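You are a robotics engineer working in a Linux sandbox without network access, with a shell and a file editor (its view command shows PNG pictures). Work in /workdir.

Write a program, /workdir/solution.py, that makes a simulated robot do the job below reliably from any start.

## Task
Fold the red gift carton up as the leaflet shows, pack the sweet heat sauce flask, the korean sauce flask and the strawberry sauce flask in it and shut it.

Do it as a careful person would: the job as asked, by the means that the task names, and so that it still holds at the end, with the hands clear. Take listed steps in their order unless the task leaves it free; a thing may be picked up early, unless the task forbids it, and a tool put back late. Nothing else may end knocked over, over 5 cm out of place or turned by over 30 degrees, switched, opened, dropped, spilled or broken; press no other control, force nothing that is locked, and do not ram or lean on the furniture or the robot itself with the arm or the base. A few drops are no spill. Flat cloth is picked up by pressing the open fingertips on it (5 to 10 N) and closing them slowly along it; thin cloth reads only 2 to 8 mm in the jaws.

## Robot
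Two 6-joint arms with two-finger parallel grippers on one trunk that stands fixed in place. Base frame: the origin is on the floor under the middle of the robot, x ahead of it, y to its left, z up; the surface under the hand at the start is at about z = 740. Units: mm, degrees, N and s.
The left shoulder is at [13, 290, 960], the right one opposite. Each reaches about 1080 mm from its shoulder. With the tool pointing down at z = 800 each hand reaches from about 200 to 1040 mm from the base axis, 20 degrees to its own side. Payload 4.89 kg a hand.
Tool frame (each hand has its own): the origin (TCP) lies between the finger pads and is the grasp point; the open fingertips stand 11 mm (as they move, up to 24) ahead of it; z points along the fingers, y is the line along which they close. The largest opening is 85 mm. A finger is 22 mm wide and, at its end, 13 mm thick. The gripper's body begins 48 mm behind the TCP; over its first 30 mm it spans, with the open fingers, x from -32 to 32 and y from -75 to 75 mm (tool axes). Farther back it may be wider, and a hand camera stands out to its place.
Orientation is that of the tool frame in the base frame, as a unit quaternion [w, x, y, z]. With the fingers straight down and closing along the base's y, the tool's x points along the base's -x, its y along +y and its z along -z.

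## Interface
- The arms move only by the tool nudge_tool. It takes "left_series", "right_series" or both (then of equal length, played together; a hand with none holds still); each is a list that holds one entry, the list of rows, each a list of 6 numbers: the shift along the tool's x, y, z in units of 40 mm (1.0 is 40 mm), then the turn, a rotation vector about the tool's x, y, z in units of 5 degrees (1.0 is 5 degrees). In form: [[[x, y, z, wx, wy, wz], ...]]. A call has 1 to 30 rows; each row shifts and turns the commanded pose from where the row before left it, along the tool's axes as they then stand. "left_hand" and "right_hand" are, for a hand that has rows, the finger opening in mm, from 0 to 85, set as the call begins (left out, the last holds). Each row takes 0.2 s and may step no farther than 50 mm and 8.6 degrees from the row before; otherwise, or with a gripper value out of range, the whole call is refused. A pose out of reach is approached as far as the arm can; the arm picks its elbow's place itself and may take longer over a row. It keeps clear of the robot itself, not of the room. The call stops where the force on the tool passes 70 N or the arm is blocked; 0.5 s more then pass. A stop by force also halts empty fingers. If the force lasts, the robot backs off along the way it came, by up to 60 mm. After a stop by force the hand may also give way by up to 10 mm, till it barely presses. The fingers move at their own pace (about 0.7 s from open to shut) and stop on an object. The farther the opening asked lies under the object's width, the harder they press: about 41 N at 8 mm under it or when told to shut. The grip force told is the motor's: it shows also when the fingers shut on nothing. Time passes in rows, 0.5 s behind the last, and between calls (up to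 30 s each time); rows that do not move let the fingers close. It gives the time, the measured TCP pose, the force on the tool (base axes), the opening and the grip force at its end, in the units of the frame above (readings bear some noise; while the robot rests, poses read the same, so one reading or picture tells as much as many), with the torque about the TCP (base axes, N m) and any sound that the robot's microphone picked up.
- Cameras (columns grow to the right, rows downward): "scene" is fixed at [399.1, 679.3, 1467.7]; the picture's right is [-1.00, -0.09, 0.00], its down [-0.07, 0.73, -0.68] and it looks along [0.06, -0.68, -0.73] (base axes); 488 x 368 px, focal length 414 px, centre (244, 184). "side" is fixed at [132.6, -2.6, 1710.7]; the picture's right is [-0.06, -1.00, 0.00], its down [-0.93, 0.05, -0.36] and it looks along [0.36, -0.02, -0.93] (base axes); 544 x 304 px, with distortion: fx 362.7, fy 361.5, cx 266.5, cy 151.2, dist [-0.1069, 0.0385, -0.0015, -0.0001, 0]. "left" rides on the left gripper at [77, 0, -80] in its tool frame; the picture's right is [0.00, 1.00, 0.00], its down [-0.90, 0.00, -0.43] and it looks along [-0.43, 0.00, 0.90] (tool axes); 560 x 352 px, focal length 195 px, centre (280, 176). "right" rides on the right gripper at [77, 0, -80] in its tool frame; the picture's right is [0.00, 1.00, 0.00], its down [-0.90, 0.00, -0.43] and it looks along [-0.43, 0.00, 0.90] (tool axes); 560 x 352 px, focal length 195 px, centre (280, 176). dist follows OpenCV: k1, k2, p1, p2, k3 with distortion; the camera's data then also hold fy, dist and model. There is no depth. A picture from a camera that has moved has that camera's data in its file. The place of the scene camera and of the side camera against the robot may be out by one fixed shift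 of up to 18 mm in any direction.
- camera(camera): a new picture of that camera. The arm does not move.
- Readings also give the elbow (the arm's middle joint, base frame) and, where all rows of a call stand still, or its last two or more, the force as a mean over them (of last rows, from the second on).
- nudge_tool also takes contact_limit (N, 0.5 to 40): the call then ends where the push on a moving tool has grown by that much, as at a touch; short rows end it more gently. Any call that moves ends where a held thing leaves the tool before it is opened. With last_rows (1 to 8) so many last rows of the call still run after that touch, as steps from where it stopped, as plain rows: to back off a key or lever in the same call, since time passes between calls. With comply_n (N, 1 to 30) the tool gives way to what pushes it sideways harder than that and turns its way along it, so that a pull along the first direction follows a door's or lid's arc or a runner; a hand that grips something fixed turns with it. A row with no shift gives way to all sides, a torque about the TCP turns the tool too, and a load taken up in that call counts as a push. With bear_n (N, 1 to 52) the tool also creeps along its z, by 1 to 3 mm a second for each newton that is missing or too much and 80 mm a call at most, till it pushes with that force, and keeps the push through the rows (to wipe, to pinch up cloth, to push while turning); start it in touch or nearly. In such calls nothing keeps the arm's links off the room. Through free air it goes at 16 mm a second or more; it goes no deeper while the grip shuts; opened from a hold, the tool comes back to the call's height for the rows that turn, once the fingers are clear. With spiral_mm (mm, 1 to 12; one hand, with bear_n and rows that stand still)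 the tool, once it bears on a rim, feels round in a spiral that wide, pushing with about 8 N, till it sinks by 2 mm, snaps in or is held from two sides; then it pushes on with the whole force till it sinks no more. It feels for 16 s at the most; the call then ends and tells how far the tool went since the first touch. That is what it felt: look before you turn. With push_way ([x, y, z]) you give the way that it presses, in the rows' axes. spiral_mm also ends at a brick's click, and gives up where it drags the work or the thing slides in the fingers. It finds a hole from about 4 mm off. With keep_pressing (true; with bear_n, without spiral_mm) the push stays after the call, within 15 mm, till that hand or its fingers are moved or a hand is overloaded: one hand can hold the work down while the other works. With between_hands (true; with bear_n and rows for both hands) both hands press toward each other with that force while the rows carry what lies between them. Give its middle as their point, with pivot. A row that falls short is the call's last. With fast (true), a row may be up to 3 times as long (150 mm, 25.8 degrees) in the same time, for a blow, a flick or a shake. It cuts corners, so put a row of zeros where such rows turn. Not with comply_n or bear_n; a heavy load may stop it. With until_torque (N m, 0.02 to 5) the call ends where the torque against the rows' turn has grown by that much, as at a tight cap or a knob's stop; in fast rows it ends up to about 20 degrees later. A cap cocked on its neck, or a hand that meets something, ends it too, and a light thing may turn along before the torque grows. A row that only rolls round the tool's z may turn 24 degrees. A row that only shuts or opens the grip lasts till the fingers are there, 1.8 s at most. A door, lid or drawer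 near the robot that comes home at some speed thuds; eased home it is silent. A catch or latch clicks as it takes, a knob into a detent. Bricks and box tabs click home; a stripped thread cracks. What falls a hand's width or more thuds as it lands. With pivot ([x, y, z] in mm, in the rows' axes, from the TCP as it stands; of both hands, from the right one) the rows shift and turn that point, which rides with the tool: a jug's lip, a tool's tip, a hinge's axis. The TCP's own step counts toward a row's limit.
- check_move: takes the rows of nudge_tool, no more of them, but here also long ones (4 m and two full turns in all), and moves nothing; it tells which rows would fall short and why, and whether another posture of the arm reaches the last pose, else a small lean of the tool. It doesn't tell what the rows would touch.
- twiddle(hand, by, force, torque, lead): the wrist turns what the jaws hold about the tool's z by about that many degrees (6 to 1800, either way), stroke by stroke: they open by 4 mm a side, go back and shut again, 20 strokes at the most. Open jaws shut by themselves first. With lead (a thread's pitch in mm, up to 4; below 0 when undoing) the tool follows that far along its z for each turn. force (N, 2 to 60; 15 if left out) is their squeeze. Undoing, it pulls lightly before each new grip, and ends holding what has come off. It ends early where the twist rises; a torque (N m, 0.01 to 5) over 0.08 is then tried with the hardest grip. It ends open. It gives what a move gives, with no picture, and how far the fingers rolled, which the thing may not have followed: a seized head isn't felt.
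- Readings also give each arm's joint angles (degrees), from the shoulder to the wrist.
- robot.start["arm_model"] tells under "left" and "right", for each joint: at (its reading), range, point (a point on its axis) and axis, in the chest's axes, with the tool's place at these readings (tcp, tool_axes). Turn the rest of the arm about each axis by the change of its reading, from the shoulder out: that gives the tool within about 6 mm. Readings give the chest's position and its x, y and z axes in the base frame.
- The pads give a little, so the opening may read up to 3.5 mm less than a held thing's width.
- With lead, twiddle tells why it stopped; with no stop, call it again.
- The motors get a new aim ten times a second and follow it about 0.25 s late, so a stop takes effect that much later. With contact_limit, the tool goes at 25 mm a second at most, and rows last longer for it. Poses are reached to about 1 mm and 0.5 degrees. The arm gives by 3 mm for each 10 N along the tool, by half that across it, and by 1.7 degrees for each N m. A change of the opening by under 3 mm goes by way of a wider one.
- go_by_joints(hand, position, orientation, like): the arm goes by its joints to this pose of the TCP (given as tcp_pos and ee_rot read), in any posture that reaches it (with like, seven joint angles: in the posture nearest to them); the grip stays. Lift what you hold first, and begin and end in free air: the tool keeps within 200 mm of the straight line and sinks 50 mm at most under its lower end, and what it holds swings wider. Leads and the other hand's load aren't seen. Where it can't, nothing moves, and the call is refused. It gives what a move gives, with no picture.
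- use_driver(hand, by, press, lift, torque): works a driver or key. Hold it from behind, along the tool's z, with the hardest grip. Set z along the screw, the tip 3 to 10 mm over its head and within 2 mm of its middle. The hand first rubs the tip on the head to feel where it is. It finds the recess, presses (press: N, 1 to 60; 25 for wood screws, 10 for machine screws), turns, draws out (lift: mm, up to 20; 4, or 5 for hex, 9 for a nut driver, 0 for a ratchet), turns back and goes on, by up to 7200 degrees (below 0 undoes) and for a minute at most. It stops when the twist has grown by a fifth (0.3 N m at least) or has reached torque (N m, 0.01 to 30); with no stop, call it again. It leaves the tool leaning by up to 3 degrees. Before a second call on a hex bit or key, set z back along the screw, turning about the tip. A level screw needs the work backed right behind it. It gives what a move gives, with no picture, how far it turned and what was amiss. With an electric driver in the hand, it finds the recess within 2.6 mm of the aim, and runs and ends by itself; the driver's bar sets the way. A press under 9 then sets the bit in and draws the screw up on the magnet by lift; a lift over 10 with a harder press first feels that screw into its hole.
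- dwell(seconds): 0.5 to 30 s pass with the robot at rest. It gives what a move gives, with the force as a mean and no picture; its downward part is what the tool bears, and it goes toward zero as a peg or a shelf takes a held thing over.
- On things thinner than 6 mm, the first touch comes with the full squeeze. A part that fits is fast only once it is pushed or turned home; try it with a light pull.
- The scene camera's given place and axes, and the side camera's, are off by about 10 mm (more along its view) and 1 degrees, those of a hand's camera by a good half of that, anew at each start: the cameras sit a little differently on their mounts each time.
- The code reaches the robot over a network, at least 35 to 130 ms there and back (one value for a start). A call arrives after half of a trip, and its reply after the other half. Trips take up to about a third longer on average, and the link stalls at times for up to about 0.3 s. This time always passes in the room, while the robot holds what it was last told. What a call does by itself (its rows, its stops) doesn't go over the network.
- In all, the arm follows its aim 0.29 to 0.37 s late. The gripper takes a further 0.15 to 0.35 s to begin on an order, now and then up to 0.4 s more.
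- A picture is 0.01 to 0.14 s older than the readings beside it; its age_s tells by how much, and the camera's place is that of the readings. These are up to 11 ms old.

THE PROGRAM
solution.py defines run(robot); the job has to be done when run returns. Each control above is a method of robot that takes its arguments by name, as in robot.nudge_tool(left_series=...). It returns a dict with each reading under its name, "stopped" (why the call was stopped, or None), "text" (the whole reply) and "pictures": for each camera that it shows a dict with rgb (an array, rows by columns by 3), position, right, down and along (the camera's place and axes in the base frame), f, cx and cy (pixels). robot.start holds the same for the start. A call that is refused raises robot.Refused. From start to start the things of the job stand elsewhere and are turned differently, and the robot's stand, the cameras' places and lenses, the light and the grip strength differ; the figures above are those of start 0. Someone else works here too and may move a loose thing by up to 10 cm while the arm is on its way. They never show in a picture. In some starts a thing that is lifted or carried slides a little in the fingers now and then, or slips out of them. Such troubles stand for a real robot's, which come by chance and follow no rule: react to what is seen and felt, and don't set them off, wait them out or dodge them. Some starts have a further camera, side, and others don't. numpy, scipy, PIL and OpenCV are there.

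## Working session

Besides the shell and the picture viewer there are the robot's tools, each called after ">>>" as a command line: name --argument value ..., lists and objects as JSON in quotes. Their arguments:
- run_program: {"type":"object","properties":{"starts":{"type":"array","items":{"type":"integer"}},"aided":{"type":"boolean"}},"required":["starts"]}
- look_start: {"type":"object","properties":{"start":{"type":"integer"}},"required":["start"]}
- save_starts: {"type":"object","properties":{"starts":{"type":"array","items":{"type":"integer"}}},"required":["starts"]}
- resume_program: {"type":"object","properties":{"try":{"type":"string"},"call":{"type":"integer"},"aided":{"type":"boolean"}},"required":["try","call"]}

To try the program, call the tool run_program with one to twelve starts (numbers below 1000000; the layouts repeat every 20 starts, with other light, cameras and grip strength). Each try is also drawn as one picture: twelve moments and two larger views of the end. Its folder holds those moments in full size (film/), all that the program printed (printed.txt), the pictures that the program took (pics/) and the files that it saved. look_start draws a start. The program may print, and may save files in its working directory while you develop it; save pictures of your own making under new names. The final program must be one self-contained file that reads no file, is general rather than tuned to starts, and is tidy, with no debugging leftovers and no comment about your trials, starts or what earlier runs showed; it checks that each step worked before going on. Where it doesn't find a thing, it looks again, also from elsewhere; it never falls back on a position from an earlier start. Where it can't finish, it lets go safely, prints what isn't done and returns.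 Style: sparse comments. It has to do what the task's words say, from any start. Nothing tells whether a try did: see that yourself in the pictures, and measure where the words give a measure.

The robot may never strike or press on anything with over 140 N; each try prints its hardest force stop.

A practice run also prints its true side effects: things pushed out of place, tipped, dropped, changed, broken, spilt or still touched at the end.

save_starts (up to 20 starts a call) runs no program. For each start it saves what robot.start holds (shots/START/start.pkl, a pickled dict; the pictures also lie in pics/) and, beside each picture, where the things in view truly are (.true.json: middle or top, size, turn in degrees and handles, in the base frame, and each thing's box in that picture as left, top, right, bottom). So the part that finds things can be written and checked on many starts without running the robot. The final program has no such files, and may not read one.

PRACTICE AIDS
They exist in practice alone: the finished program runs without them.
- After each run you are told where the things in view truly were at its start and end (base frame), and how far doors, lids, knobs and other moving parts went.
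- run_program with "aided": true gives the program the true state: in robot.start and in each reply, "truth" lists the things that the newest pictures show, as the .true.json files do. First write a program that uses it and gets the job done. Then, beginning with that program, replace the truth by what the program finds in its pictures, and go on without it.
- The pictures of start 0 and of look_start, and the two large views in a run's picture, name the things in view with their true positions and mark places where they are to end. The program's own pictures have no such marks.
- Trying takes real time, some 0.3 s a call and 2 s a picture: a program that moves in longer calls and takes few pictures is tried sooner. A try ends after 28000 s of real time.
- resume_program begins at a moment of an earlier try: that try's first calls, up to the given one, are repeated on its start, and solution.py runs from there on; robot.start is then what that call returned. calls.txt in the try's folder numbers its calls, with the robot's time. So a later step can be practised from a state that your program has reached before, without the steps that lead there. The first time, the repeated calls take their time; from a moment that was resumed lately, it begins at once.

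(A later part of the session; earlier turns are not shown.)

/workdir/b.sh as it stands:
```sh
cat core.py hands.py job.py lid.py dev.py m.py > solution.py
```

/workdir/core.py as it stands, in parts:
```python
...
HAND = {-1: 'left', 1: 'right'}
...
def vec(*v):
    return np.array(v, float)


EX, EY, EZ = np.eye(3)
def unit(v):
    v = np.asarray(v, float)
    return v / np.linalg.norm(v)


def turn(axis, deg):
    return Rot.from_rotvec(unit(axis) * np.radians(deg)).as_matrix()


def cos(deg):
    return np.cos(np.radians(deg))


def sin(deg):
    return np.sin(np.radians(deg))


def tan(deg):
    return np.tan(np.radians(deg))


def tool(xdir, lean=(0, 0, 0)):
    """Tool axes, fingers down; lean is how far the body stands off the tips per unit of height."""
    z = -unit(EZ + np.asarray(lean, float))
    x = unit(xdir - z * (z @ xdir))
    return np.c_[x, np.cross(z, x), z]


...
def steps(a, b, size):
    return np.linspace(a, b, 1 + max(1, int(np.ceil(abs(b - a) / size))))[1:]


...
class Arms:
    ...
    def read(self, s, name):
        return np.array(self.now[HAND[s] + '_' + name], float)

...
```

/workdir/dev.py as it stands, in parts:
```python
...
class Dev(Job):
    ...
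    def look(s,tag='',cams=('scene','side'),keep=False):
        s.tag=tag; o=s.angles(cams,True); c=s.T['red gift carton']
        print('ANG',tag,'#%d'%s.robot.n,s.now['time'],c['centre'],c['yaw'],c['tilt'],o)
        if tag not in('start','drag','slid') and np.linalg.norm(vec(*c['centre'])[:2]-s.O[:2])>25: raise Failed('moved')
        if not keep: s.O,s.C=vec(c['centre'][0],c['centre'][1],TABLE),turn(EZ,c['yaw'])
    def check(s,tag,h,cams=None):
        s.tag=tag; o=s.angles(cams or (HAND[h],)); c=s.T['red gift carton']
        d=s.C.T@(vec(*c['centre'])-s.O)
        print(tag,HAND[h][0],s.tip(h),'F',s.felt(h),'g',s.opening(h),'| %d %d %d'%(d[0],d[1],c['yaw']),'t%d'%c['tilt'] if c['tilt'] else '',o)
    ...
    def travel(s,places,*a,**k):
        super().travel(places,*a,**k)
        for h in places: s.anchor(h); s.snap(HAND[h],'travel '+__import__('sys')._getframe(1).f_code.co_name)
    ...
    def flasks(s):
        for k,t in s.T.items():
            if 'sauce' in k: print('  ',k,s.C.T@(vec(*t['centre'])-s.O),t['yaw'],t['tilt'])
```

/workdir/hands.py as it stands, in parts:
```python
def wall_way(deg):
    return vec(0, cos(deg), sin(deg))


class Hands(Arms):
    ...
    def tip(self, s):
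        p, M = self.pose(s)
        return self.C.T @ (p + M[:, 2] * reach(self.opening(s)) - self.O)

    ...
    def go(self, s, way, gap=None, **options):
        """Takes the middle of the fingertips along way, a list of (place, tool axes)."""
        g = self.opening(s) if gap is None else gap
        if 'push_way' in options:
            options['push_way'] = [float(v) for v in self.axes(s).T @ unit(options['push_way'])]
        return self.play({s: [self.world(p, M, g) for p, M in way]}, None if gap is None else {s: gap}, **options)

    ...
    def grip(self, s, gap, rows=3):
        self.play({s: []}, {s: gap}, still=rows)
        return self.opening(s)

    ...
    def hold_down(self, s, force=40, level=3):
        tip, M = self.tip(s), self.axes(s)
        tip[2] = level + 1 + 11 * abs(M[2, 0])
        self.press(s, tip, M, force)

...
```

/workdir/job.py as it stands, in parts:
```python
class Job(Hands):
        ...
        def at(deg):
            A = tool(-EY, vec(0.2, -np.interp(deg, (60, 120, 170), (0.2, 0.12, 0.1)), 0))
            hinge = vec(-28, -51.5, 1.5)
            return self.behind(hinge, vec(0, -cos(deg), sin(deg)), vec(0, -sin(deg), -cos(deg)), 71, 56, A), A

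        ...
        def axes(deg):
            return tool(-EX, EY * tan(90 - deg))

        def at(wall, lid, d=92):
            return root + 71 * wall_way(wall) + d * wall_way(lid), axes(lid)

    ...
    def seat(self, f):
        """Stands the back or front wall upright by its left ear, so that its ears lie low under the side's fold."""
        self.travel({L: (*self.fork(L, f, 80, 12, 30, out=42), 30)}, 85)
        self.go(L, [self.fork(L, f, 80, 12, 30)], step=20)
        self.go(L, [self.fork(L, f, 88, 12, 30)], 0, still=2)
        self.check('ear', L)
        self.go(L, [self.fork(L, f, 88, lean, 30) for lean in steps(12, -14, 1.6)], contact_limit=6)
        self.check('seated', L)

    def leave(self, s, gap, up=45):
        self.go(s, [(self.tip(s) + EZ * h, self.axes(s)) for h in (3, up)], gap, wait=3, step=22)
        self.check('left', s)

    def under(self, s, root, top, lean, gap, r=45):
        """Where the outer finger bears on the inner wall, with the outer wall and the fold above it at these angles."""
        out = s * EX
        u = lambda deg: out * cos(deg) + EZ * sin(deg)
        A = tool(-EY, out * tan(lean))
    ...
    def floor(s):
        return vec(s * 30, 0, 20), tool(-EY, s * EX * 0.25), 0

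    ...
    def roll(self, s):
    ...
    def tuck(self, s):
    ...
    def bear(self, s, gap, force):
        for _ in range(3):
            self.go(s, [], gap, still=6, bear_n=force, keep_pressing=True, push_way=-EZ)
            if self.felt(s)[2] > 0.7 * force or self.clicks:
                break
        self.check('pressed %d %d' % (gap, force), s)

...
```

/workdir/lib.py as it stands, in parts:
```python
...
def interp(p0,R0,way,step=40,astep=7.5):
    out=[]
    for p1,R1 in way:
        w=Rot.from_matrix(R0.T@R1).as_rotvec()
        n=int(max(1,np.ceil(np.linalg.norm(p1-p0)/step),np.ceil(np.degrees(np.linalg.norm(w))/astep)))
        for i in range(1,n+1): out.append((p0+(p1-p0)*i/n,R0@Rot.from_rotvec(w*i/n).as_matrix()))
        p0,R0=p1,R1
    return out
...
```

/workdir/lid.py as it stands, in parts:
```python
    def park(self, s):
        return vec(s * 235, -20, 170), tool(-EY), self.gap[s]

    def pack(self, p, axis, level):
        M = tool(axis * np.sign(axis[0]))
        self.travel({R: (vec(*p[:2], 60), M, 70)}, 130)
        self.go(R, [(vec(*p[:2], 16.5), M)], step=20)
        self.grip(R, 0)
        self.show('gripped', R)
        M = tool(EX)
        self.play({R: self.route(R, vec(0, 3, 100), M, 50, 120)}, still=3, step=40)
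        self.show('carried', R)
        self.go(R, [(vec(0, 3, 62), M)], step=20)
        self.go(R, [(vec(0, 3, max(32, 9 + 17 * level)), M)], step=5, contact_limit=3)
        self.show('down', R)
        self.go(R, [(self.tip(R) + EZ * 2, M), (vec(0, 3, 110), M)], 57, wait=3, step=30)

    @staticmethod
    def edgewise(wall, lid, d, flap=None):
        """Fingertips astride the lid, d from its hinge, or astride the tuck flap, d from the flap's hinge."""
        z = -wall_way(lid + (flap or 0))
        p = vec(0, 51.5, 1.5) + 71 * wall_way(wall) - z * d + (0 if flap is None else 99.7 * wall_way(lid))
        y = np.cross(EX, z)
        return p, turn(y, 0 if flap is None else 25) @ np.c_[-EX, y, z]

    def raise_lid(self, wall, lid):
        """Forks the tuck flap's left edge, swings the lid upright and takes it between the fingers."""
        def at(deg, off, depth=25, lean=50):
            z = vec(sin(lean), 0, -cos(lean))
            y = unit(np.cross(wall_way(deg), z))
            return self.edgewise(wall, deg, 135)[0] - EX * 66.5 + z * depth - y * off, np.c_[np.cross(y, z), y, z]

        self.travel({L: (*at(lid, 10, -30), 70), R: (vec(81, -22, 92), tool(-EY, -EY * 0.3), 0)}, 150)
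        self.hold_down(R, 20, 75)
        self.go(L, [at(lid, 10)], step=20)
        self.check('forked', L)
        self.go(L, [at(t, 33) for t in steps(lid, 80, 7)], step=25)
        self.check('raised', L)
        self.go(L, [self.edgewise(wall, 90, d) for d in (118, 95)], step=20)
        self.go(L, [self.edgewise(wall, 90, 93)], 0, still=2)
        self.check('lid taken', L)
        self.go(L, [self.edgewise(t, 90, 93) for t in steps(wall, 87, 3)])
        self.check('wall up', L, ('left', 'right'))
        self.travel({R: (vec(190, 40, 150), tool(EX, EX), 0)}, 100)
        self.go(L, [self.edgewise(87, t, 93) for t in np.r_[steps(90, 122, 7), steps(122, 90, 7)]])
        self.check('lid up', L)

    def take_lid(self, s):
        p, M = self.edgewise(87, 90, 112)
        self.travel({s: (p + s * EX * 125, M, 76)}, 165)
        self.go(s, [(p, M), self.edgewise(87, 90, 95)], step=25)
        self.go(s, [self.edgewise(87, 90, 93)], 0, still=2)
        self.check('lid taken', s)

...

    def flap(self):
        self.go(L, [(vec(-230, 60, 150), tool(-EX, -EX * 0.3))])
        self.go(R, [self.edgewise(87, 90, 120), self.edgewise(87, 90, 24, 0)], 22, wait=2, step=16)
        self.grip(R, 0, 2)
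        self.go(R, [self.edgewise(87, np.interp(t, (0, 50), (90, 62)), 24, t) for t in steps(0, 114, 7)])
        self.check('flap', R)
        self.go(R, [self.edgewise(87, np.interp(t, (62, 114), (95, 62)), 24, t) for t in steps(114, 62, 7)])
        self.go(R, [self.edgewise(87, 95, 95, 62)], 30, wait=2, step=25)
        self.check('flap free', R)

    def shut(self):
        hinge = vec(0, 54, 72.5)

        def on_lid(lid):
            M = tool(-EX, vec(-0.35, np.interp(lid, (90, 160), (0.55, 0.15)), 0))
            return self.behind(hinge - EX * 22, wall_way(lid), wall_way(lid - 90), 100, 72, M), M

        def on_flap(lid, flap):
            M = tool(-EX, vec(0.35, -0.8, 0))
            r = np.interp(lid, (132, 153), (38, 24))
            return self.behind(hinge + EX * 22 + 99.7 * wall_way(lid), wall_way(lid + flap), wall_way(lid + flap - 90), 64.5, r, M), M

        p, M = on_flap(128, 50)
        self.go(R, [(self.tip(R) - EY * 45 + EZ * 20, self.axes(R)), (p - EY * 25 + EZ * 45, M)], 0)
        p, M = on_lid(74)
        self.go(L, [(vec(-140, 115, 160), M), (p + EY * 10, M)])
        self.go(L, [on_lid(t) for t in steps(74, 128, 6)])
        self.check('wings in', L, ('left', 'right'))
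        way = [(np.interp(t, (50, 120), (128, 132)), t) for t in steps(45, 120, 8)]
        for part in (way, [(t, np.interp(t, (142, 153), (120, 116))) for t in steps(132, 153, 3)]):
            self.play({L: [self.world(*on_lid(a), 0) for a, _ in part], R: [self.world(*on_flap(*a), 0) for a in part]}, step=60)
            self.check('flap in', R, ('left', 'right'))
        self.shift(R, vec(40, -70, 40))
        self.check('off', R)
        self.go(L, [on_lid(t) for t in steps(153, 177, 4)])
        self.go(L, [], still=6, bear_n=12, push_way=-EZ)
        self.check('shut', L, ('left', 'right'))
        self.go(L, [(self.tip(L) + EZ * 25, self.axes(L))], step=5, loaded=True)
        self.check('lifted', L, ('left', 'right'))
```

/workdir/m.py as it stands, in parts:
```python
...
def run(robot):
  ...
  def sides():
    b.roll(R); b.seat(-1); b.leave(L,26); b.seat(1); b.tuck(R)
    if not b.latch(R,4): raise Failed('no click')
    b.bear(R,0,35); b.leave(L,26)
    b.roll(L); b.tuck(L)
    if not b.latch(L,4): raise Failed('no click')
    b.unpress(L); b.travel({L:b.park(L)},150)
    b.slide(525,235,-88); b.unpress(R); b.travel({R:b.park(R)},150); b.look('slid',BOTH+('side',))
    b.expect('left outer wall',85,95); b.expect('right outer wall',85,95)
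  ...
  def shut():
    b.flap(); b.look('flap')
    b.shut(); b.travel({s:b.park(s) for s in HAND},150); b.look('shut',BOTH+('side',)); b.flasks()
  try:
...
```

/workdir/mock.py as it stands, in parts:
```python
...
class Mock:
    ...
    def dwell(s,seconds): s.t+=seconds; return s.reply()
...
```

```bash
cd /workdir; for s in 21 27 38 33; do echo == $s; grep "hold lost\|limit at" runs/043_start$s/log.txt | cut -c1-120; grep -A200 "ANG right outer" runs/043_start$s/log.txt | grep -v "^\[\|left the tool\|^gripped\|^carried\|^down r \[ *-\?[0-9]\.\|^packed" | cut -c1-150 ; done
```

```text
== 21
ANG right outer #258 368.5 [523.0, 259.0, 741.0] -85.0 0 bw=74 fw=76 lbe=78 lfe=76 low=37 rbe=77 rfe=76 riw=26 row=36
narrow r [63.5 -0.4 60.1] F [-0.7 -1.9  1.3] g 48.2 | 0 0 -85  rbe=89 rfe=89 riw=94 row=88
ear l [-80.9 -31.1  50. ] F [0.3 0.6 0.1] g 3.5 | 0 0 -84  lfe=88 riw=98 rwt=12
seated l [-80.8 -17.3  44. ] F [-0.5 -0.6  0.2] g 3.5 | 0 0 -85 t1 fw=92 rwt=10
left l [-80.9 -18.   89.9] F [ 1.1  0.4 -0.7] g 26.0 | 0 1 -85  lfe=86
ear l [-81.5  31.4  49.4] F [-0.5  0.1 -0. ] g 2.9 | 0 1 -85  lbe=88
seated l [-79.8  14.2  41.3] F [-0.6  0.2 -0.7] g 2.9 | 1 -1 -85 t1 
down r [62.4  0.  37.7] F [ 0.5 -0.8  0.6] g 48.2 | 0 -1 -85 t1 bw=91 riw=123 row=90
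gap 16 r [79.2 -0.  35. ] F [ 1.1 -1.3  3.2] g 17.0 | 3 0 -83 t1 riw=129 rwt=37
lean r [79.3 21.7 27.1] F [ 1.8 -2.2  4.1] g 17.0 | 2 4 -81  lbe=85 low=26 riw=127 rwt=44
pressed 17 20 r [79.4 23.2 16.4] F [ 5.  -1.  19.8] g 18.8 | 3 4 -81  riw=125 rwt=47
pressed 10 46 r [81.  23.3 13.7] F [15.2 -4.5 44.5] g 11.9 | 2 4 -80  riw=113 rwt=66
pressed 4 20 r [81.5 23.1 13.8] F [10.2  0.3 20.3] g 11.7 | 2 4 -81 t1 
pressed 13 48 r [79.9 23.1 13.1] F [11.8 -3.9 39.9] g 13.0 | 1 4 -81  riw=108 rwt=69
again r [80.7 23.2 14.1] F [ 4.5  4.5 21. ] g 17.3 | 2 4 -81 t1 
pressed 17 28 r [80.7 22.8 13.6] F [ 5.  5. 27.] g 17.3 | 2 4 -81  riw=106
pressed 10 46 r [79.9 22.1 13.3] F [10.4  0.  45.8] g 13.6 | 2 4 -81  
pressed 4 28 r [80.7 21.7 13.2] F [ 5.8  1.8 28.4] g 11.4 | 1 3 -81 t1 riw=110
pressed 13 48 r [79.5 21.4 13.1] F [ 8.3 -1.8 42.6] g 12.9 | 1 3 -81 t1 riw=109
again r [81.6 19.6 14.1] F [ 2.   5.5 17.5] g 16.9 | 1 3 -82 t1 
pressed 17 14 r [81.7 19.5 14.3] F [ 1.6  4.1 14.3] g 16.9 | 2 2 -82 t1 
pressed 10 46 r [80.9 19.3 13.5] F [ 8.2 -0.5 45.3] g 11.5 | 1 2 -82 t1 
pressed 4 14 r [81.4 18.6 13.5] F [ 3.7  2.3 14.6] g 10.7 | 1 2 -82 t1 lbe=86 riw=111
pressed 13 48 r [80.  18.4 13.2] F [ 7.3 -1.7 37.2] g 13.2 | 1 1 -82  riw=108
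again r [81.6 18.  13.8] F [ 0.9  7.6 22.3] g 17.1 | 2 2 -82 t1 
pressed 17 35 r [81.4 17.7 13.2] F [ 3.2  5.2 33.2] g 17.1 | 2 1 -82 t1 riw=106
pressed 10 46 r [80.  17.4 13.2] F [ 4.9  2.9 45.3] g 12.6 | 2 1 -82  
pressed 4 35 r [80.9 16.5 13.1] F [ 3.2  4.1 35.3] g 10.4 | 1 1 -83 t1 riw=110
pressed 13 48 r [80.1 16.  12.7] F [ 4.5 -0.1 44.6] g 12.9 | 1 0 -83 t1 riw=108 rwt=72
again r [81.9 14.9 13.4] F [-0.8  8.1 19.5] g 17.0 | 1 0 -83 t1 
FAILED no click
== 27
ANG right outer #257 367.1 [527.0, 256.0, 741.0] -86.0 0 bw=73 fw=77 lbe=77 lfe=77 liw=26 low=37 rbe=77 rfe=76 riw=26
narrow r [63.6 -0.2 60.7] F [-0.2 -0.4  1.6] g 48.3 | 0 0 -86  rbe=89 rfe=89 riw=93 row=89
ear l [-81.  -31.8  50.6] F [-0.5 -0.3  0.2] g 3.0 | 0 0 -85  lfe=89 riw=98 rwt=11
seated l [-81.  -21.3  43.5] F [0.4 0.2 0.8] g 3.3 | -1 0 -85  fw=92 row=87
left l [-80.5 -20.   89.3] F [0.2 1.  0.3] g 26.1 | -1 0 -85  lfe=87
ear l [-81.5  30.9  49.3] F [-0.4  0.5 -0.2] g 3.2 | 0 -1 -85  lbe=87
seated l [-81.1  16.5  40.8] F [ 0.9 -0.5  1.9] g 3.2 | 0 -1 -85  
down r [61.5 -0.1 36.6] F [-0.6  0.4  2.1] g 48.2 | 0 0 -85  bw=91 riw=124 row=90
gap 16 r [77.7 -0.2 34.6] F [-5.1  0.8 -0.3] g 19.5 | 2 0 -85 t1 riw=133 rwt=31
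lean r [79.4 21.  28.1] F [ 3.  -5.6  8.1] g 17.9 | 2 6 -81  lbe=84 lfe=84 low=20 riw=127 rwt=44
pressed 17 20 r [79.7 22.3 16.5] F [ 3.5 -1.6 14.9] g 19.5 | 3 4 -81  rwt=45
pressed 10 46 r [81.6 22.7 15.1] F [14.4 -5.3 45.3] g 14.1 | 3 4 -81  riw=122 rwt=55
pressed 4 20 r [82.3 22.6 14.9] F [11.2 -2.2 21.4] g 11.5 | 3 4 -81  riw=121 rwt=59
pressed 13 48 r [80.5 22.9 13.2] F [14.8 -5.  41.4] g 13.4 | 2 4 -81  riw=112 rwt=68
again r [81.6 21.3 14.3] F [ 1.8  5.  16.2] g 17.1 | 3 4 -82  low=21 riw=109
pressed 17 28 r [81.2 20.9 13.6] F [ 4.5  3.8 26. ] g 17.1 | 3 4 -82  riw=107
pressed 10 46 r [81.3 21.1 13.5] F [ 8.  -0.1 45.4] g 13.8 | 3 4 -82  riw=108 rwt=70
pressed 4 28 r [82.2 20.7 13.4] F [ 5.2  2.7 28.3] g 11.6 | 2 3 -82  riw=111
pressed 13 48 r [80.9 20.2 12.9] F [ 9.  -1.3 42.3] g 13.3 | 2 3 -82  low=23 riw=109
again r [82.4 19.2 13.7] F [ 1.4  6.5 21.9] g 16.9 | 3 3 -82  
pressed 17 14 r [82.8 18.6 14.1] F [ 0.9  6.1 15.1] g 16.9 | 3 2 -82  
pressed 10 46 r [82.  17.6 13.2] F [ 5.1  0.6 39.5] g 11.4 | 3 2 -83  low=25
pressed 4 14 r [83.2 17.3 13.7] F [-0.8  4.1 14.7] g 10.7 | 3 2 -83  
pressed 13 48 r [82.  16.7 13. ] F [ 5.6 -1.3 36.7] g 13.3 | 3 2 -83  
again r [82.9 17.2 13.4] F [ 0.3  7.2 22.5] g 17.1 | 3 2 -83  
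pressed 17 35 r [82.4 16.8 13. ] F [ 1.4  4.4 33.2] g 17.1 | 3 2 -83  
pressed 10 46 r [81.6 17.1 13.3] F [ 1.1  4.1 43.7] g 12.5 | 3 2 -83  
pressed 4 35 r [82.3 16.8 13.3] F [ 0.8  2.8 35.9] g 10.6 | 3 2 -83  
pressed 13 48 r [82.  16.2 12.9] F [ 3.   1.4 44.5] g 13.1 | 2 1 -83  
again r [83.1 16.6 13.7] F [-3.2  9.  21.8] g 17.5 | 3 1 -83  riw=106
FAILED no click
== 38
ANG right outer #258 359.9 [540.0, 250.0, 741.0] -86.0 0 bw=71 fw=76 lbe=75 lfe=76 liw=26 low=36 rbe=78 rfe=75 riw=26
narrow r [63.5 -0.2 60.1] F [ 0.7 -0.2  1.3] g 48.5 | 0 0 -86  rbe=90 rfe=90 riw=94 row=90 rwt=13
ear l [-80.  -30.4  49.4] F [-0.5 -0.1  0.1] g 3.0 | 1 0 -86  lfe=88 riw=98 rwt=10
seated l [-80.8 -16.8  43.5] F [0.1 0.3 1.7] g 3.4 | 0 1 -86 t1 fw=90 riw=100 row=88
left l [-80.5 -16.   89.2] F [0.6 0.5 0.5] g 26.1 | 0 1 -86  lfe=85 rwt=8
ear l [-81.2  31.3  49.3] F [ 0.3 -0.5  0. ] g 2.7 | 0 1 -86  lbe=88
seated l [-81.7  14.2  40.4] F [ 0.3 -0.7  0.1] g 2.7 | 0 1 -86 t1 
down r [61.8  0.1 35.1] F [ 0.7 -0.4  0.7] g 49.0 | 0 1 -86 t1 bw=91 riw=127
gap 16 r [78.2 -0.2 34.4] F [-3.5 -0.5 -0.3] g 18.4 | 2 3 -85 t2 lbe=86 low=33 riw=131 row=90 rwt=35
lean r [79.3 19.9 27.4] F [ 1.7 -4.   8.8] g 18.4 | 2 8 -81 t1 lbe=84 lfe=81 low=20 riw=128 rwt=42
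pressed 17 20 r [80.2 22.  16. ] F [ 3.2 -0.3 19.7] g 18.5 | 2 7 -81 t1 riw=123 rwt=50
pressed 10 46 r [81.8 22.6 13.6] F [13.8 -3.7 44.2] g 11.9 | 2 7 -80  riw=113 rwt=67
pressed 4 20 r [81.9 22.4 14. ] F [ 9.3  0.1 21.4] g 11.9 | 2 7 -81 t1 
pressed 13 48 r [78.1 22.7 13.5] F [ 9.7 -4.1 39.2] g 17.3 | 1 7 -81  low=22 rbe=93 rfe=93 riw=102 rwt=71
again r [80.2 20.1 14. ] F [ 0.4  2.  20.6] g 17.7 | 2 7 -82 t1 low=25 rbe=90 rfe=90
pressed 17 28 r [80.1 19.8 13.6] F [ 1.2  1.7 27.3] g 17.7 | 2 7 -82 t1 
pressed 10 46 r [79.4 19.5 13.2] F [ 5.4  0.1 45.5] g 15.4 | 2 6 -81  riw=105
pressed 4 28 r [80.7 19.5 13.3] F [ 3.2  1.3 30.8] g 14.6 | 2 7 -82  riw=108 rwt=69
pressed 13 48 r [80.5 19.6 13. ] F [ 6.7 -1.1 45. ] g 13.7 | 2 6 -81  
again r [81.3 18.2 14.1] F [ 1.1  5.3 20.7] g 16.6 | 2 7 -82 t1 
pressed 17 14 r [82.1 17.6 14.5] F [ 0.7  4.9 15. ] g 16.6 | 3 6 -82 t1 
pressed 10 46 r [81.7 17.9 13.1] F [ 6.2  1.1 44.8] g 12.9 | 2 5 -82  riw=110
pressed 4 14 r [82.2 16.8 14.1] F [ 3.9  3.7 15.2] g 11.2 | 2 5 -82 t1 rwt=71
   TXT heard: click
pressed 13 48 r [81.1 16.6 10.8] F [ 5.7  0.3 34.5] g 13.1 | 2 4 -82  riw=86 rwt=94
pressed 0 35 r [82.2 16.7 11.1] F [ 5.4 -0.1 35.8] g 11.6 | 2 5 -82 t1 
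left l [-82.2  14.2  84.5] F [-0.1  0.   0.1] g 26.1 | 2 5 -83  
narrow l [-63.    0.6  58.9] F [-0.1 -1.7  2. ] g 48.7 | 1 7 -84  liw=97 low=87
down l [-61.6  -0.7  37.4] F [0.6 0.5 2.1] g 48.7 | 1 7 -84  liw=125 lwt=11
gap 16 l [-76.7   0.4  33.1] F [11.1  0.3 -2.7] g 18.1 | 0 7 -84 t1 liw=131 low=90 lwt=37
lean l [-81.   20.1  25.2] F [ 6.4 -2.3  3.4] g 17.2 | 0 9 -86  liw=125 lwt=51
pressed 17 20 l [-81.7  21.7  14.4] F [ 4.5 -1.7 19.6] g 16.6 | 0 10 -85  liw=108 lwt=70
pressed 10 46 l [-80.3  20.8  13. ] F [ 6.  -3.3 39.7] g 11.7 | 0 10 -85  
pressed 4 20 l [-80.2  20.8  12.9] F [ 7.5  0.7 20.6] g 9.5 | 0 10 -85  liw=106 lwt=74
   TXT heard: click
pressed 13 48 l [-81.7  20.9  11. ] F [ 4.5 -3.  38.5] g 12.5 | 0 10 -86  liw=85 lwt=95
open l [-81.8  20.5  13.5] F [3.6 5.5 8.7] g 36.7 | 0 10 -85  
clear l [-76.8 -13.7  99.4] F [ 0.   0.  -0.5] g 36.5 | 0 10 -86  
open r [81.8 14.2 16.3] F [-0.1  0.3 -0.6] g 36.2 | 0 8 -88  
clear r [ 74.9 -12.1 100. ] F [0.4 0.4 0.1] g 36.2 | 0 8 -88  
ANG slid #374 490.5 [534.0, 235.0, 741.0] -88.0 0 lbe=90 lfe=89 liw=86 low=90 lwt=94 rbe=90 rfe=89 riw=86 row=90 rwt=94
   sweet heat sauce flask [-1.6 10.1 11. ] -87.0 0
   korean sauce flask [-1.9  3.1 28. ] -90.0 0
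   strawberry sauce flask [ 1.1  4.  45. ] -88.0 0
ANG packed #409 553.4 [543.0, 234.0, 741.0] -87.0 0 bw=88 fw=89 lfe=89 liw=86 low=90 lwt=93 l=-45 rbe=89 riw=86 row=90 rwt=93
forked l [-43.  144.9 157.5] F [ 0.6 -0.2  0.5] g 70.5 | 0 0 -87  tf=1
raised l [-41.3  45.  193.6] F [0.6 0.8 1.2] g 71.1 | 0 0 -87  l=-9
lid taken l [ -1.3  53.6 166. ] F [-1.7  1.   1.1] g 4.7 | 2 6 -92 t1 bw=91 l=1 tf=-3
wall up l [ -1.   55.2 166.3] F [-3.9 -0.1  3.7] g 4.7 | 2 6 -92 t1 
lid up l [ -0.5  55.5 165.9] F [-0.3 -0.4  0.5] g 3.4 | 9 2 -87  l=-2 tf=1
wing flat r [ 23.8  31.7 128.1] F [-0.2 -1.  -0.4] g 0.0 | 8 3 -87  rlw=168
wing free r [160.   26.5 127.9] F [ 0.3  0.2 -0.2] g 0.0 | 9 3 -87  rlw=87
let go l [-251.6   54.   182.8] F [ 0.2 -0.4  0.5] g 39.9 | 9 3 -87  
lid taken r [ -0.1  55.5 164.4] F [ 2.8 -0.   5.8] g 3.3 | 9 3 -87  
wing flat l [-23.2  31.8 127.1] F [-0.5 -1.  -0.3] g 0.0 | 8 4 -87  llw=161
wing free l [-160.1   23.7  131. ] F [-0.2 -0.5 -0.3] g 0.0 | 8 3 -87  llw=83
ANG wings #457 622.2 [547.0, 226.0, 742.0] -87.0 0 bw=91 fw=88 liw=87 llw=83 low=90 lwt=92 riw=86 rlw=87 row=90 rwt=93
flap r [ -0.9  77.4 167.8] F [ 1.2  1.9 11.3] g 3.3 | -2 18 -87  l=-19 tf=106
flap free r [ -0.2 -40.6 208.6] F [-0.6 -0.8  0.1] g 29.9 | -1 17 -87  l=6 tf=53
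ANG flap #467 637.7 [564.0, 228.0, 741.0] -87.0 0 fw=88 liw=88 llw=83 low=90 lwt=92 l=6 rfe=89 riw=86 rlw=87 row=90 rwt=93 tf=53
wings in l [-20.7  24.7 129.6] F [0.1 0.3 1.4] g 0.0 | 0 -11 -82  l=20
flap in r [ 21.9 -39.2 105.6] F [ 0.8 -1.5  2.3] g 0.3 | 0 -14 -80  tf=128
flap in r [ 22.6 -48.9  87.1] F [ 0.4 -1.8 -0.4] g 0.3 | 0 -35 -66  lwt=95 tf=126
off r [  61.9 -118.7  129.1] F [ 0.5 -1.1  0.1] g 0.3 | 0 -37 -65  liw=86 tf=71
shut l [-23.  -23.5  71.8] F [-0.7  1.3  1.5] g 0.0 | 15 -74 -57  l=16
lifted l [-22.4 -23.2  95.9] F [-1.   0.2  0.6] g 0.0 | 15 -74 -56  l=8
ANG shut #495 663.3 [490.0, 209.0, 741.0] -56.0 0 liw=86 llw=82 low=90 lwt=94 l=6 rfe=89 rlw=87 row=90 rwt=93 tf=71
FAILED moved
== 33
   STOP stopped in row 5 (left hand): the force on the tool passed its limit at 72 N (the readings are from after the st
ANG right outer #291 406.9 [520.0, 367.0, 741.0] -80.0 0 bw=72 fw=76 lbe=78 lfe=76 liw=26 low=36 rbe=76 rfe=76 riw=25
narrow r [63.8 -0.2 61.2] F [-0.1 -1.4  1. ] g 48.5 | 0 0 -80  rbe=90 rfe=90 riw=92 row=90
ear l [-81.  -31.   49.5] F [ 0.  -0.2  2.6] g 3.5 | 0 0 -80  lfe=88 riw=97 rwt=11
seated l [-80.4 -18.6  43.3] F [1.  0.3 0.8] g 3.5 | 0 0 -80 t1 fw=92 row=88
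left l [-80.4 -19.6  87.9] F [ 0.7  0.5 -0.4] g 26.2 | 0 0 -80  
ear l [-81.   31.7  50.2] F [ 0.  -0.2 -0.3] g 2.8 | 0 1 -80  lbe=88 riw=98
seated l [-81.4  14.8  39.6] F [ 0.1 -0.2  0.5] g 2.8 | 0 0 -80  
down r [62.4 -0.  36.1] F [-0.5  0.5  1.3] g 48.4 | 0 0 -80 t1 bw=91 lfe=86 riw=124 row=90
gap 16 r [77.6 -0.1 33.7] F [-3.2 -0.2 -0.3] g 18.5 | 2 1 -79 t1 lbe=86 riw=132 rwt=33
lean r [81.4 21.4 26.8] F [ 1.  -4.9  5.9] g 17.7 | 3 9 -74 t1 lbe=82 lfe=83 low=16 riw=126 rwt=46
pressed 17 20 r [81.3 22.9 16.1] F [ 3.3 -0.5 18.6] g 17.8 | 3 8 -74  riw=123 rwt=51
pressed 10 46 r [82.4 22.9 14.8] F [13.7 -6.7 46. ] g 13.3 | 3 8 -74  riw=120 rwt=59
pressed 4 20 r [82.6 23.  14.9] F [ 7.8 -2.2 20.8] g 12.2 | 3 8 -74  
pressed 13 48 r [81.3 22.8 13.6] F [ 9.7 -4.1 39.1] g 13.9 | 2 8 -74  riw=111 rwt=67
again r [83.  22.2 14.3] F [ 2.   6.8 23.8] g 16.7 | 3 8 -74 t1 
pressed 17 28 r [83.1 21.7 13.9] F [ 2.3  5.6 27.2] g 16.7 | 3 8 -74 t1 riw=108 rwt=69
pressed 10 46 r [82.5 21.9 13.1] F [ 5.3  2.5 45.4] g 14.1 | 3 8 -74  
pressed 4 28 r [83.1 21.2 13.5] F [ 5.4  2.6 28.5] g 12.1 | 3 8 -75  low=17 riw=111
   TXT heard: click
pressed 13 48 r [81.8 21.1 10.9] F [ 7.2 -0.1 42.3] g 14.2 | 3 7 -74  low=19 riw=86 rwt=94
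pressed 0 35 r [82.8 20.8 10.7] F [ 3.7  1.4 35.1] g 12.6 | 3 7 -75  
left l [-81.9  17.   82.8] F [0.  0.  0.6] g 25.9 | 3 9 -76  
narrow l [-70.1   2.   74.3] F [-16.5   1.4  35.1] g 56.8 | 3 11 -78  liw=-72 lwt=150
   STOP stopped in row 5 (left hand): the force on the tool passed its limit at 72 N (the readings are from after the stop); the commanded pose is now
down l [-73.4   3.7  62.5] F [-6.8 -3.3 11.3] g 51.1 | 5 13 -78  liw=-42 low=55 lwt=142
gap 16 l [-85.3   0.3  46. ] F [-39.2  10.2  40.8] g 41.1 | 14 12 -77  lbe=84 lfe=84 liw=-48 low=28 lwt=166
lean l [-77.5  21.3  22.8] F [ 5.9 -3.2 -0.1] g 16.8 | 5 18 -80  lbe=94 lfe=94 liw=34 low=-1 lwt=138
pressed 17 20 l [-78.5  22.7  18.8] F [ 5.5 -3.3 16.1] g 19.1 | 6 18 -80  liw=38 lwt=134
pressed 10 46 l [-76.6  22.9  18.3] F [ 9.5 -5.1 45. ] g 15.3 | 6 18 -80 t1 liw=42 lwt=132
pressed 4 20 l [-76.3  22.5  17. ] F [11.8 -3.3 22.1] g 3.2 | 4 17 -80 t1 lbe=89 lfe=89 liw=87 low=1 lwt=90
pressed 13 48 l [-78.5  23.2   9.9] F [ 4.9 -3.3 33.7] g 14.7 | 7 17 -80 t1 lbe=91 lfe=91 liw=80 lwt=104
again l [-79.1  23.1  10.1] F [ 1.6  4.  13.5] g 17.5 | 7 17 -80  
pressed 17 28 l [-79.2  23.1   9.8] F [ 2.2  2.9 26.1] g 18.1 | 7 17 -80  liw=77 lwt=106
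pressed 10 46 l [-78.   22.4  10.1] F [ 7.2  0.9 46. ] g 13.8 | 7 17 -80 t1 
pressed 4 28 l [-74.8  22.5  10.2] F [16.1  1.6 28.7] g 5.0 | 6 17 -80 t1 liw=81 lwt=102
pressed 13 48 l [-78.6  22.8   8.3] F [ 6.4  1.5 41.7] g 15.1 | 6 17 -80 t1 
again l [-78.7  19.8   8.6] F [4.5 3.8 9.4] g 17.7 | 5 15 -80  liw=79 lwt=104
pressed 17 14 l [-78.7  19.7   8.3] F [ 3.6  3.5 14. ] g 17.7 | 5 15 -80  
pressed 10 46 l [-77.6  19.5   8.2] F [ 4.9  3.3 44.7] g 13.8 | 5 15 -80  
pressed 4 14 l [-75.3  19.    9.9] F [11.7  1.  14.9] g 4.3 | 4 15 -79 t1 liw=82 lwt=101
pressed 13 48 l [-78.9  19.3   7.5] F [ 3.9  1.4 36.6] g 15.6 | 5 15 -80 t1 
again l [-77.9  18.4   8.4] F [ 2.8  4.5 14.1] g 17.6 | 6 15 -79  liw=77 lwt=106
pressed 17 35 l [-78.   17.9   8.1] F [ 2.4  2.6 32.2] g 18.5 | 6 15 -79  liw=71 lwt=112
pressed 10 46 l [-76.4  17.5   8.7] F [ 6.3 -0.3 45.9] g 14.0 | 6 15 -79  
pressed 4 35 l [-74.6  17.3   9.8] F [14.  -2.3 35.2] g 6.6 | 6 15 -79 t1 liw=76 lwt=107
pressed 13 48 l [-77.4  17.8   8.4] F [ 4.9 -0.6 43.5] g 15.3 | 6 15 -79 t1 
again l [-77.4  16.5   8.9] F [1.1 2.9 6.8] g 17.6 | 6 15 -79  liw=74 lwt=109
FAILED no click
```

```bash
cd /workdir
python3 - <<'E'
def sub(f,a,b):
    s=open(f).read(); assert s.count(a)==1,(f,a,s.count(a)); open(f,'w').write(s.replace(a,b))
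sub('job.py',"""        self.check('seated', L)

    def leave(self, s, gap, up=45):
        self.go(s, [(self.tip(s) + EZ * h, self.axes(s)) for h in (3, up)], gap, wait=3, step=22)
        self.check('left', s)
""","""        self.check('seated', L)
        hinge, back = vec(0, 51.5 * f, 1.5), turn(EX, -7.5 if f > 0 else 5)
        self.go(L, [(hinge + back @ (self.tip(L) - hinge), back @ self.axes(L))], astep=2)
        self.check('eased', L)
        self.leave(L)

    def leave(self, s):
        self.go(s, [(self.tip(s) + EZ * h, self.axes(s)) for h in (3, 45)], 26, wait=3, step=22)
        self.check('left', s)
""")
sub('m.py',"b.roll(R); b.seat(-1); b.leave(L,26); b.seat(1); b.tuck(R)","b.roll(R); b.seat(1); b.seat(-1); b.travel({L:b.floor(L)},85); b.hold_down(L,40); b.check('held',L,BOTH); b.tuck(R)")
sub('m.py',"b.bear(R,0,35); b.leave(L,26)","b.bear(R,0,35)")
sub('m.py',"b.shut(); b.travel({s:b.park(s) for s in HAND},150); b.look('shut',BOTH+('side',)); b.flasks()","b.shut(); b.travel({s:b.park(s) for s in HAND},150); b.robot.dwell(seconds=3); b.look('shut',BOTH+('side',)); b.flasks()")
s=open('lid.py').read()
s=s.replace("vec(0, 3, ","vec(0, -3, ")
a=s.index("    def flap(self):")
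s=s[:a]+'''    def flap(self):
        self.travel({L: (vec(-88.5, -15, 92), tool(-EX, -EX * tan(25)), 0)}, 100)
        self.hold_down(L, 28, 69)
        self.check('holding', L)
        self.go(R, [self.edgewise(88, 90, 120), self.edgewise(88, 90, 24, 0)], 16, wait=2, step=16)
        self.grip(R, 0, 2)
        self.go(R, [self.edgewise(88, np.interp(t, (0, 50), (90, 62)), 24, t) for t in steps(0, 116, 7)])
        self.check('flap', R, ('left', 'right'))
        self.go(R, [self.edgewise(88, np.interp(t, (62, 116), (98, 62)), 24, t) for t in steps(116, 62, 7)])
        self.go(R, [self.edgewise(88, 98, 95, 62)], 30, wait=2, step=25)
        self.check('flap free', R)

    def shut(self):
        """One finger bears on the lid and the other on the tuck flap, which it steers in behind the front wall."""
        gap = 56

        def on_lid(lid, r):
            return vec(25, 53, 72.5) + (99.7 - r) * wall_way(lid) + 1.5 * wall_way(lid - 90)

        def astride(lid, flap, r):
            a = on_lid(lid, np.sqrt((gap - 2) ** 2 - (r * sin(flap)) ** 2) - r * cos(flap))
            b = on_lid(lid, 0) - 1.5 * wall_way(lid - 90) + r * wall_way(lid + flap) + 1.5 * wall_way(lid + flap - 90)
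            y = unit(a - b)
            return (a + b) / 2, np.c_[-EX, y, np.cross(y, EX)]

        p, M = astride(86, 80, 50)
        self.travel({R: (p - M[:, 2] * 45, M, gap)}, 205)
        self.go(R, [(p, M)], step=15)
        self.check('astride', R, ('left', 'right'))
        stations = np.array([(86, 80, 50), (97, 76, 50), (110, 100, 48), (122, 122, 45), (140, 121, 43), (152, 118, 42)])
        for a, b in zip(stations, stations[1:]):
            self.go(R, [astride(*(a + (b - a) * t)) for t in steps(0, 1, 5 / abs(b - a).max())])
            self.check('at %d %d' % tuple(b[:2]), R, ('left', 'right'))
        M = tool(-EX, EY * tan(10))
        for part in ((153, 156, 160, 164), (168, 172, 175)):
            self.go(R, [(on_lid(t, 45) - M[:, 1] * gap / 2, M) for t in part], step=8, astep=4)
            self.check('lid %d' % part[-1], R, ('left', 'right'))
        self.go(R, [], still=8, bear_n=15, push_way=-EZ)
        self.check('shut', R, ('left', 'right'))
        self.go(R, [(self.tip(R) + EZ * 30, M)], step=3, loaded=True)
        self.check('lifted', R, ('left', 'right'))
'''
open('lid.py','w').write(s)
sub('lid.py',"""        self.go(L, [at(t, 33) for t in steps(lid, 80, 7)], step=25)
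        self.check('raised', L)
        self.go(L, [self.edgewise(wall, 90, d) for d in (118, 95)], step=20)
        self.go(L, [self.edgewise(wall, 90, 93)], 0, still=2)
        self.check('lid taken', L)
        self.go(L, [self.edgewise(t, 90, 93) for t in steps(wall, 87, 3)])
        self.check('wall up', L, ('left', 'right'))
""","""        self.go(L, [at(t, 0) for t in steps(lid, 90, 6)], 10, step=25, wait=1)
        self.check('raised', L)
        self.go(L, [self.edgewise(wall, 90, d) for d in (118, 96)], step=20)
        self.go(L, [self.edgewise(wall, 90, 93)], 0, still=2)
        self.check('lid taken', L, ('left', 'right'))
""")
sub('lid.py',"""        p, M = self.edgewise(87, 90, 112)
        self.travel({s: (p + s * EX * 125, M, 76)}, 165)
        self.go(s, [(p, M), self.edgewise(87, 90, 95)], step=25)
""","""        p, M = self.edgewise(87, 90, 125)
        self.travel({s: (p + s * EX * 125, M, 76)}, 175)
        self.go(s, [(p, M)], step=30)
        self.go(s, [(p, M), self.edgewise(87, 90, 96)], 10, wait=3, step=15)
""")
s=open('lid.py').read().replace("edgewise(87,","edgewise(88,"); open('lid.py','w').write(s)
E
./b.sh; timeout 500 python3 mock.py 1 2>&1 | tail -25; cat kin.py | head -80
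```

```text
start 1
    371 sides.seat.travel      arms 18 knuck-knuck@-34,0,105
    396 sides.travel.travel    arms 20 knuck-knuck@-35,0,104
    406 sides.tuck             arms -1 knuck-knuck@61,0,57
    410 sides.latch.bear       arms 10 knuck-knuck@79,12,40
    413 sides.bear             arms 11 knuck-knuck@79,15,28
    417 sides.roll.travel      arms 10 knuck-knuck@-34,0,29
    430 sides.tuck             arms 30 knuck-knuck@-62,0,57
    589 shut.shut.travel       reach -34 r@24,67,228  jump -31 r@23,58,228
    607 shut.shut              reach -27 r@24,62,218  arms 9 box-cam@25,-25,104
    617 shut.travel.travel     arms 10 box-cam@-97,-15,102
  end 617 s 257 calls 201 pictures []
import numpy as np
def ik(s,p,M):
    """joint angles and capsules of arm s for a TCP pose"""
    m=np.array([1,s,1.]); B=np.array([60,-420,959.8])
    p=p*m; z=M[:,2]*m; x=M[:,0]*m; y=M[:,1]*m
    W=p-242*z-B; h=np.hypot(*W[:2])
    q1=np.arctan2(W[1],W[0])-np.arcsin(min(1,132/h))
    r=np.array([np.cos(q1),np.sin(q1),0]); t=np.array([-r[1],r[0],0]); e=np.array([0,0,1.])
    d=-np.cross(t,z); q6=np.degrees(np.arccos(z@t)); d/=np.linalg.norm(d)
    w2=W-100*d; w1=w2-127*t; a,b=w1@r,w1[2]; D=np.hypot(a,b)
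    c=(D*D-425**2-392**2)/(2*425*392); q4=np.arccos(np.clip(c,-1,1))
    q2=np.arctan2(a,b)-np.arctan2(392*np.sin(q4),425+392*np.cos(q4))
    el=425*(np.sin(q2)*r+np.cos(q2)*e)
    q5=np.degrees(q2+q4-np.arctan2(-d[2],d@r)); q7=np.degrees(np.arctan2(np.cross(-d,x)@z,-d@x))
    T=p-B
    C=dict(base=(-200*e,20*e,62),sh=(38*t,158*t,60),upper=(138*t,138*t+el,50),elbow=(el+27*t,el+147*t,55),fore=(el+6*t,w1,38),
      w1=(w1-20*t,w1+120*t,40),w2=(w2-10*d,w2+110*d,40),w3=(W-20*z,W+90*z,40),body=(T-140*z,T-85*z,40),
      knuck=(T-55*z-38*y,T-55*z+38*y,22),cam=(T-96*z+78*x,T-96*z+78*x,24),box=(T-98*z-35*x,T-98*z-35*x,22))
    C={k:((u+B)*m,(v+B)*m,rr) for k,(u,v,rr) in C.items()}
    return dict(q=np.r_[np.degrees([q1,q2,q4]),q5,q6,q7],D=D,h=h,C=C)
def seg(a,b,c,d):
    u,v,w=b-a,d-c,a-c; A,Bb,Cc,D,E=u@u+1e-9,u@v,v@v+1e-9,u@w,v@w
    s=np.clip((Bb*E-Cc*D)/(A*Cc-Bb*Bb+1e-9),0,1); t=np.clip((Bb*s+E)/Cc,0,1); s=np.clip((Bb*t-D)/A,0,1)
    return np.linalg.norm(w+s*u-t*v)
FAR=('fore','w1','w2','w3','body','knuck','cam','box')
def apart(A,B):
    return min((seg(*A['C'][i][:2],*B['C'][j][:2])-A['C'][i][2]-B['C'][j][2]+25*('sh' in(i,j)),i+'-'+j) for i in FAR+('elbow','upper','sh') for j in FAR+('elbow','upper','sh'))
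def own(A):
    return min((seg(*A['C'][i][:2],*A['C'][j][:2])-A['C'][i][2]-A['C'][j][2],i+'-'+j) for i in FAR[1:] for j in('base','sh','upper'))
def wrist(A):
    return min((seg(*A['C'][i][:2],*A['C']['fore'][:2])-A['C'][i][2]-38,i+'-fore') for i in FAR[3:])
def low(A):
    return min((min(A['C'][i][0][2],A['C'][i][1][2])-A['C'][i][2]-740,i) for i in FAR)
def deep(A):
    return max((max(A['C'][i][0][0],A['C'][i][1][0])+A['C'][i][2],i) for i in FAR+('elbow',))
```

```bash
cd /workdir && python3 - <<'E'
def sub(f,a,b):
    s=open(f).read(); assert s.count(a)==1,(f,a,s.count(a)); open(f,'w').write(s.replace(a,b))
sub('lid.py',"""    def flap(self):
        self.travel({L: (vec(-88.5, -15, 92), tool(-EX, -EX * tan(25)), 0)}, 100)
""","""    @staticmethod
    def on_rim(s):
        return vec(s * 88.5, -15, 92), tool(s * EX, s * EX * tan(25)), 0

    def flap(self):
        self.travel({L: self.on_rim(L)}, 100)
""")
s=open('lid.py').read(); a=s.index("    def shut(self):")
t=s[a:].replace("self.go(R,","self.go(L,").replace(", R, ('left'",", L, ('left'").replace("self.tip(R)","self.tip(L)").replace("vec(25, 53","vec(-10, 53")
t=t.replace("""        self.travel({R: (p - M[:, 2] * 45, M, gap)}, 205)
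""","""        self.go(R, [(vec(190, -40, 205), tool(-EY))], 0)
        self.travel({R: self.on_rim(R)}, 100)
        self.hold_down(R, 28, 69)
        self.travel({L: (p - M[:, 2] * 45, M, gap)}, 205)
""")
open('lid.py','w').write(s[:a]+t)
E
./b.sh; timeout 500 python3 mock.py 1 2>&1 | tail -25; cat tr.py | head -30
```

```text
start 1
    371 sides.seat.travel      arms 18 knuck-knuck@-34,0,105
    396 sides.travel.travel    arms 20 knuck-knuck@-35,0,104
    406 sides.tuck             arms -1 knuck-knuck@61,0,57
    410 sides.latch.bear       arms 10 knuck-knuck@79,12,40
    413 sides.bear             arms 11 knuck-knuck@79,15,28
    417 sides.roll.travel      arms 10 knuck-knuck@-34,0,29
    430 sides.tuck             arms 30 knuck-knuck@-62,0,57
  end 628 s 262 calls 202 pictures []
import json,glob,pickle
def truth(s):
    T={}
    for f in glob.glob(f'shots/{s}/pics/*.true.json'):
        for t in json.load(open(f))['things']: T[t['name']]=t
    return T
```

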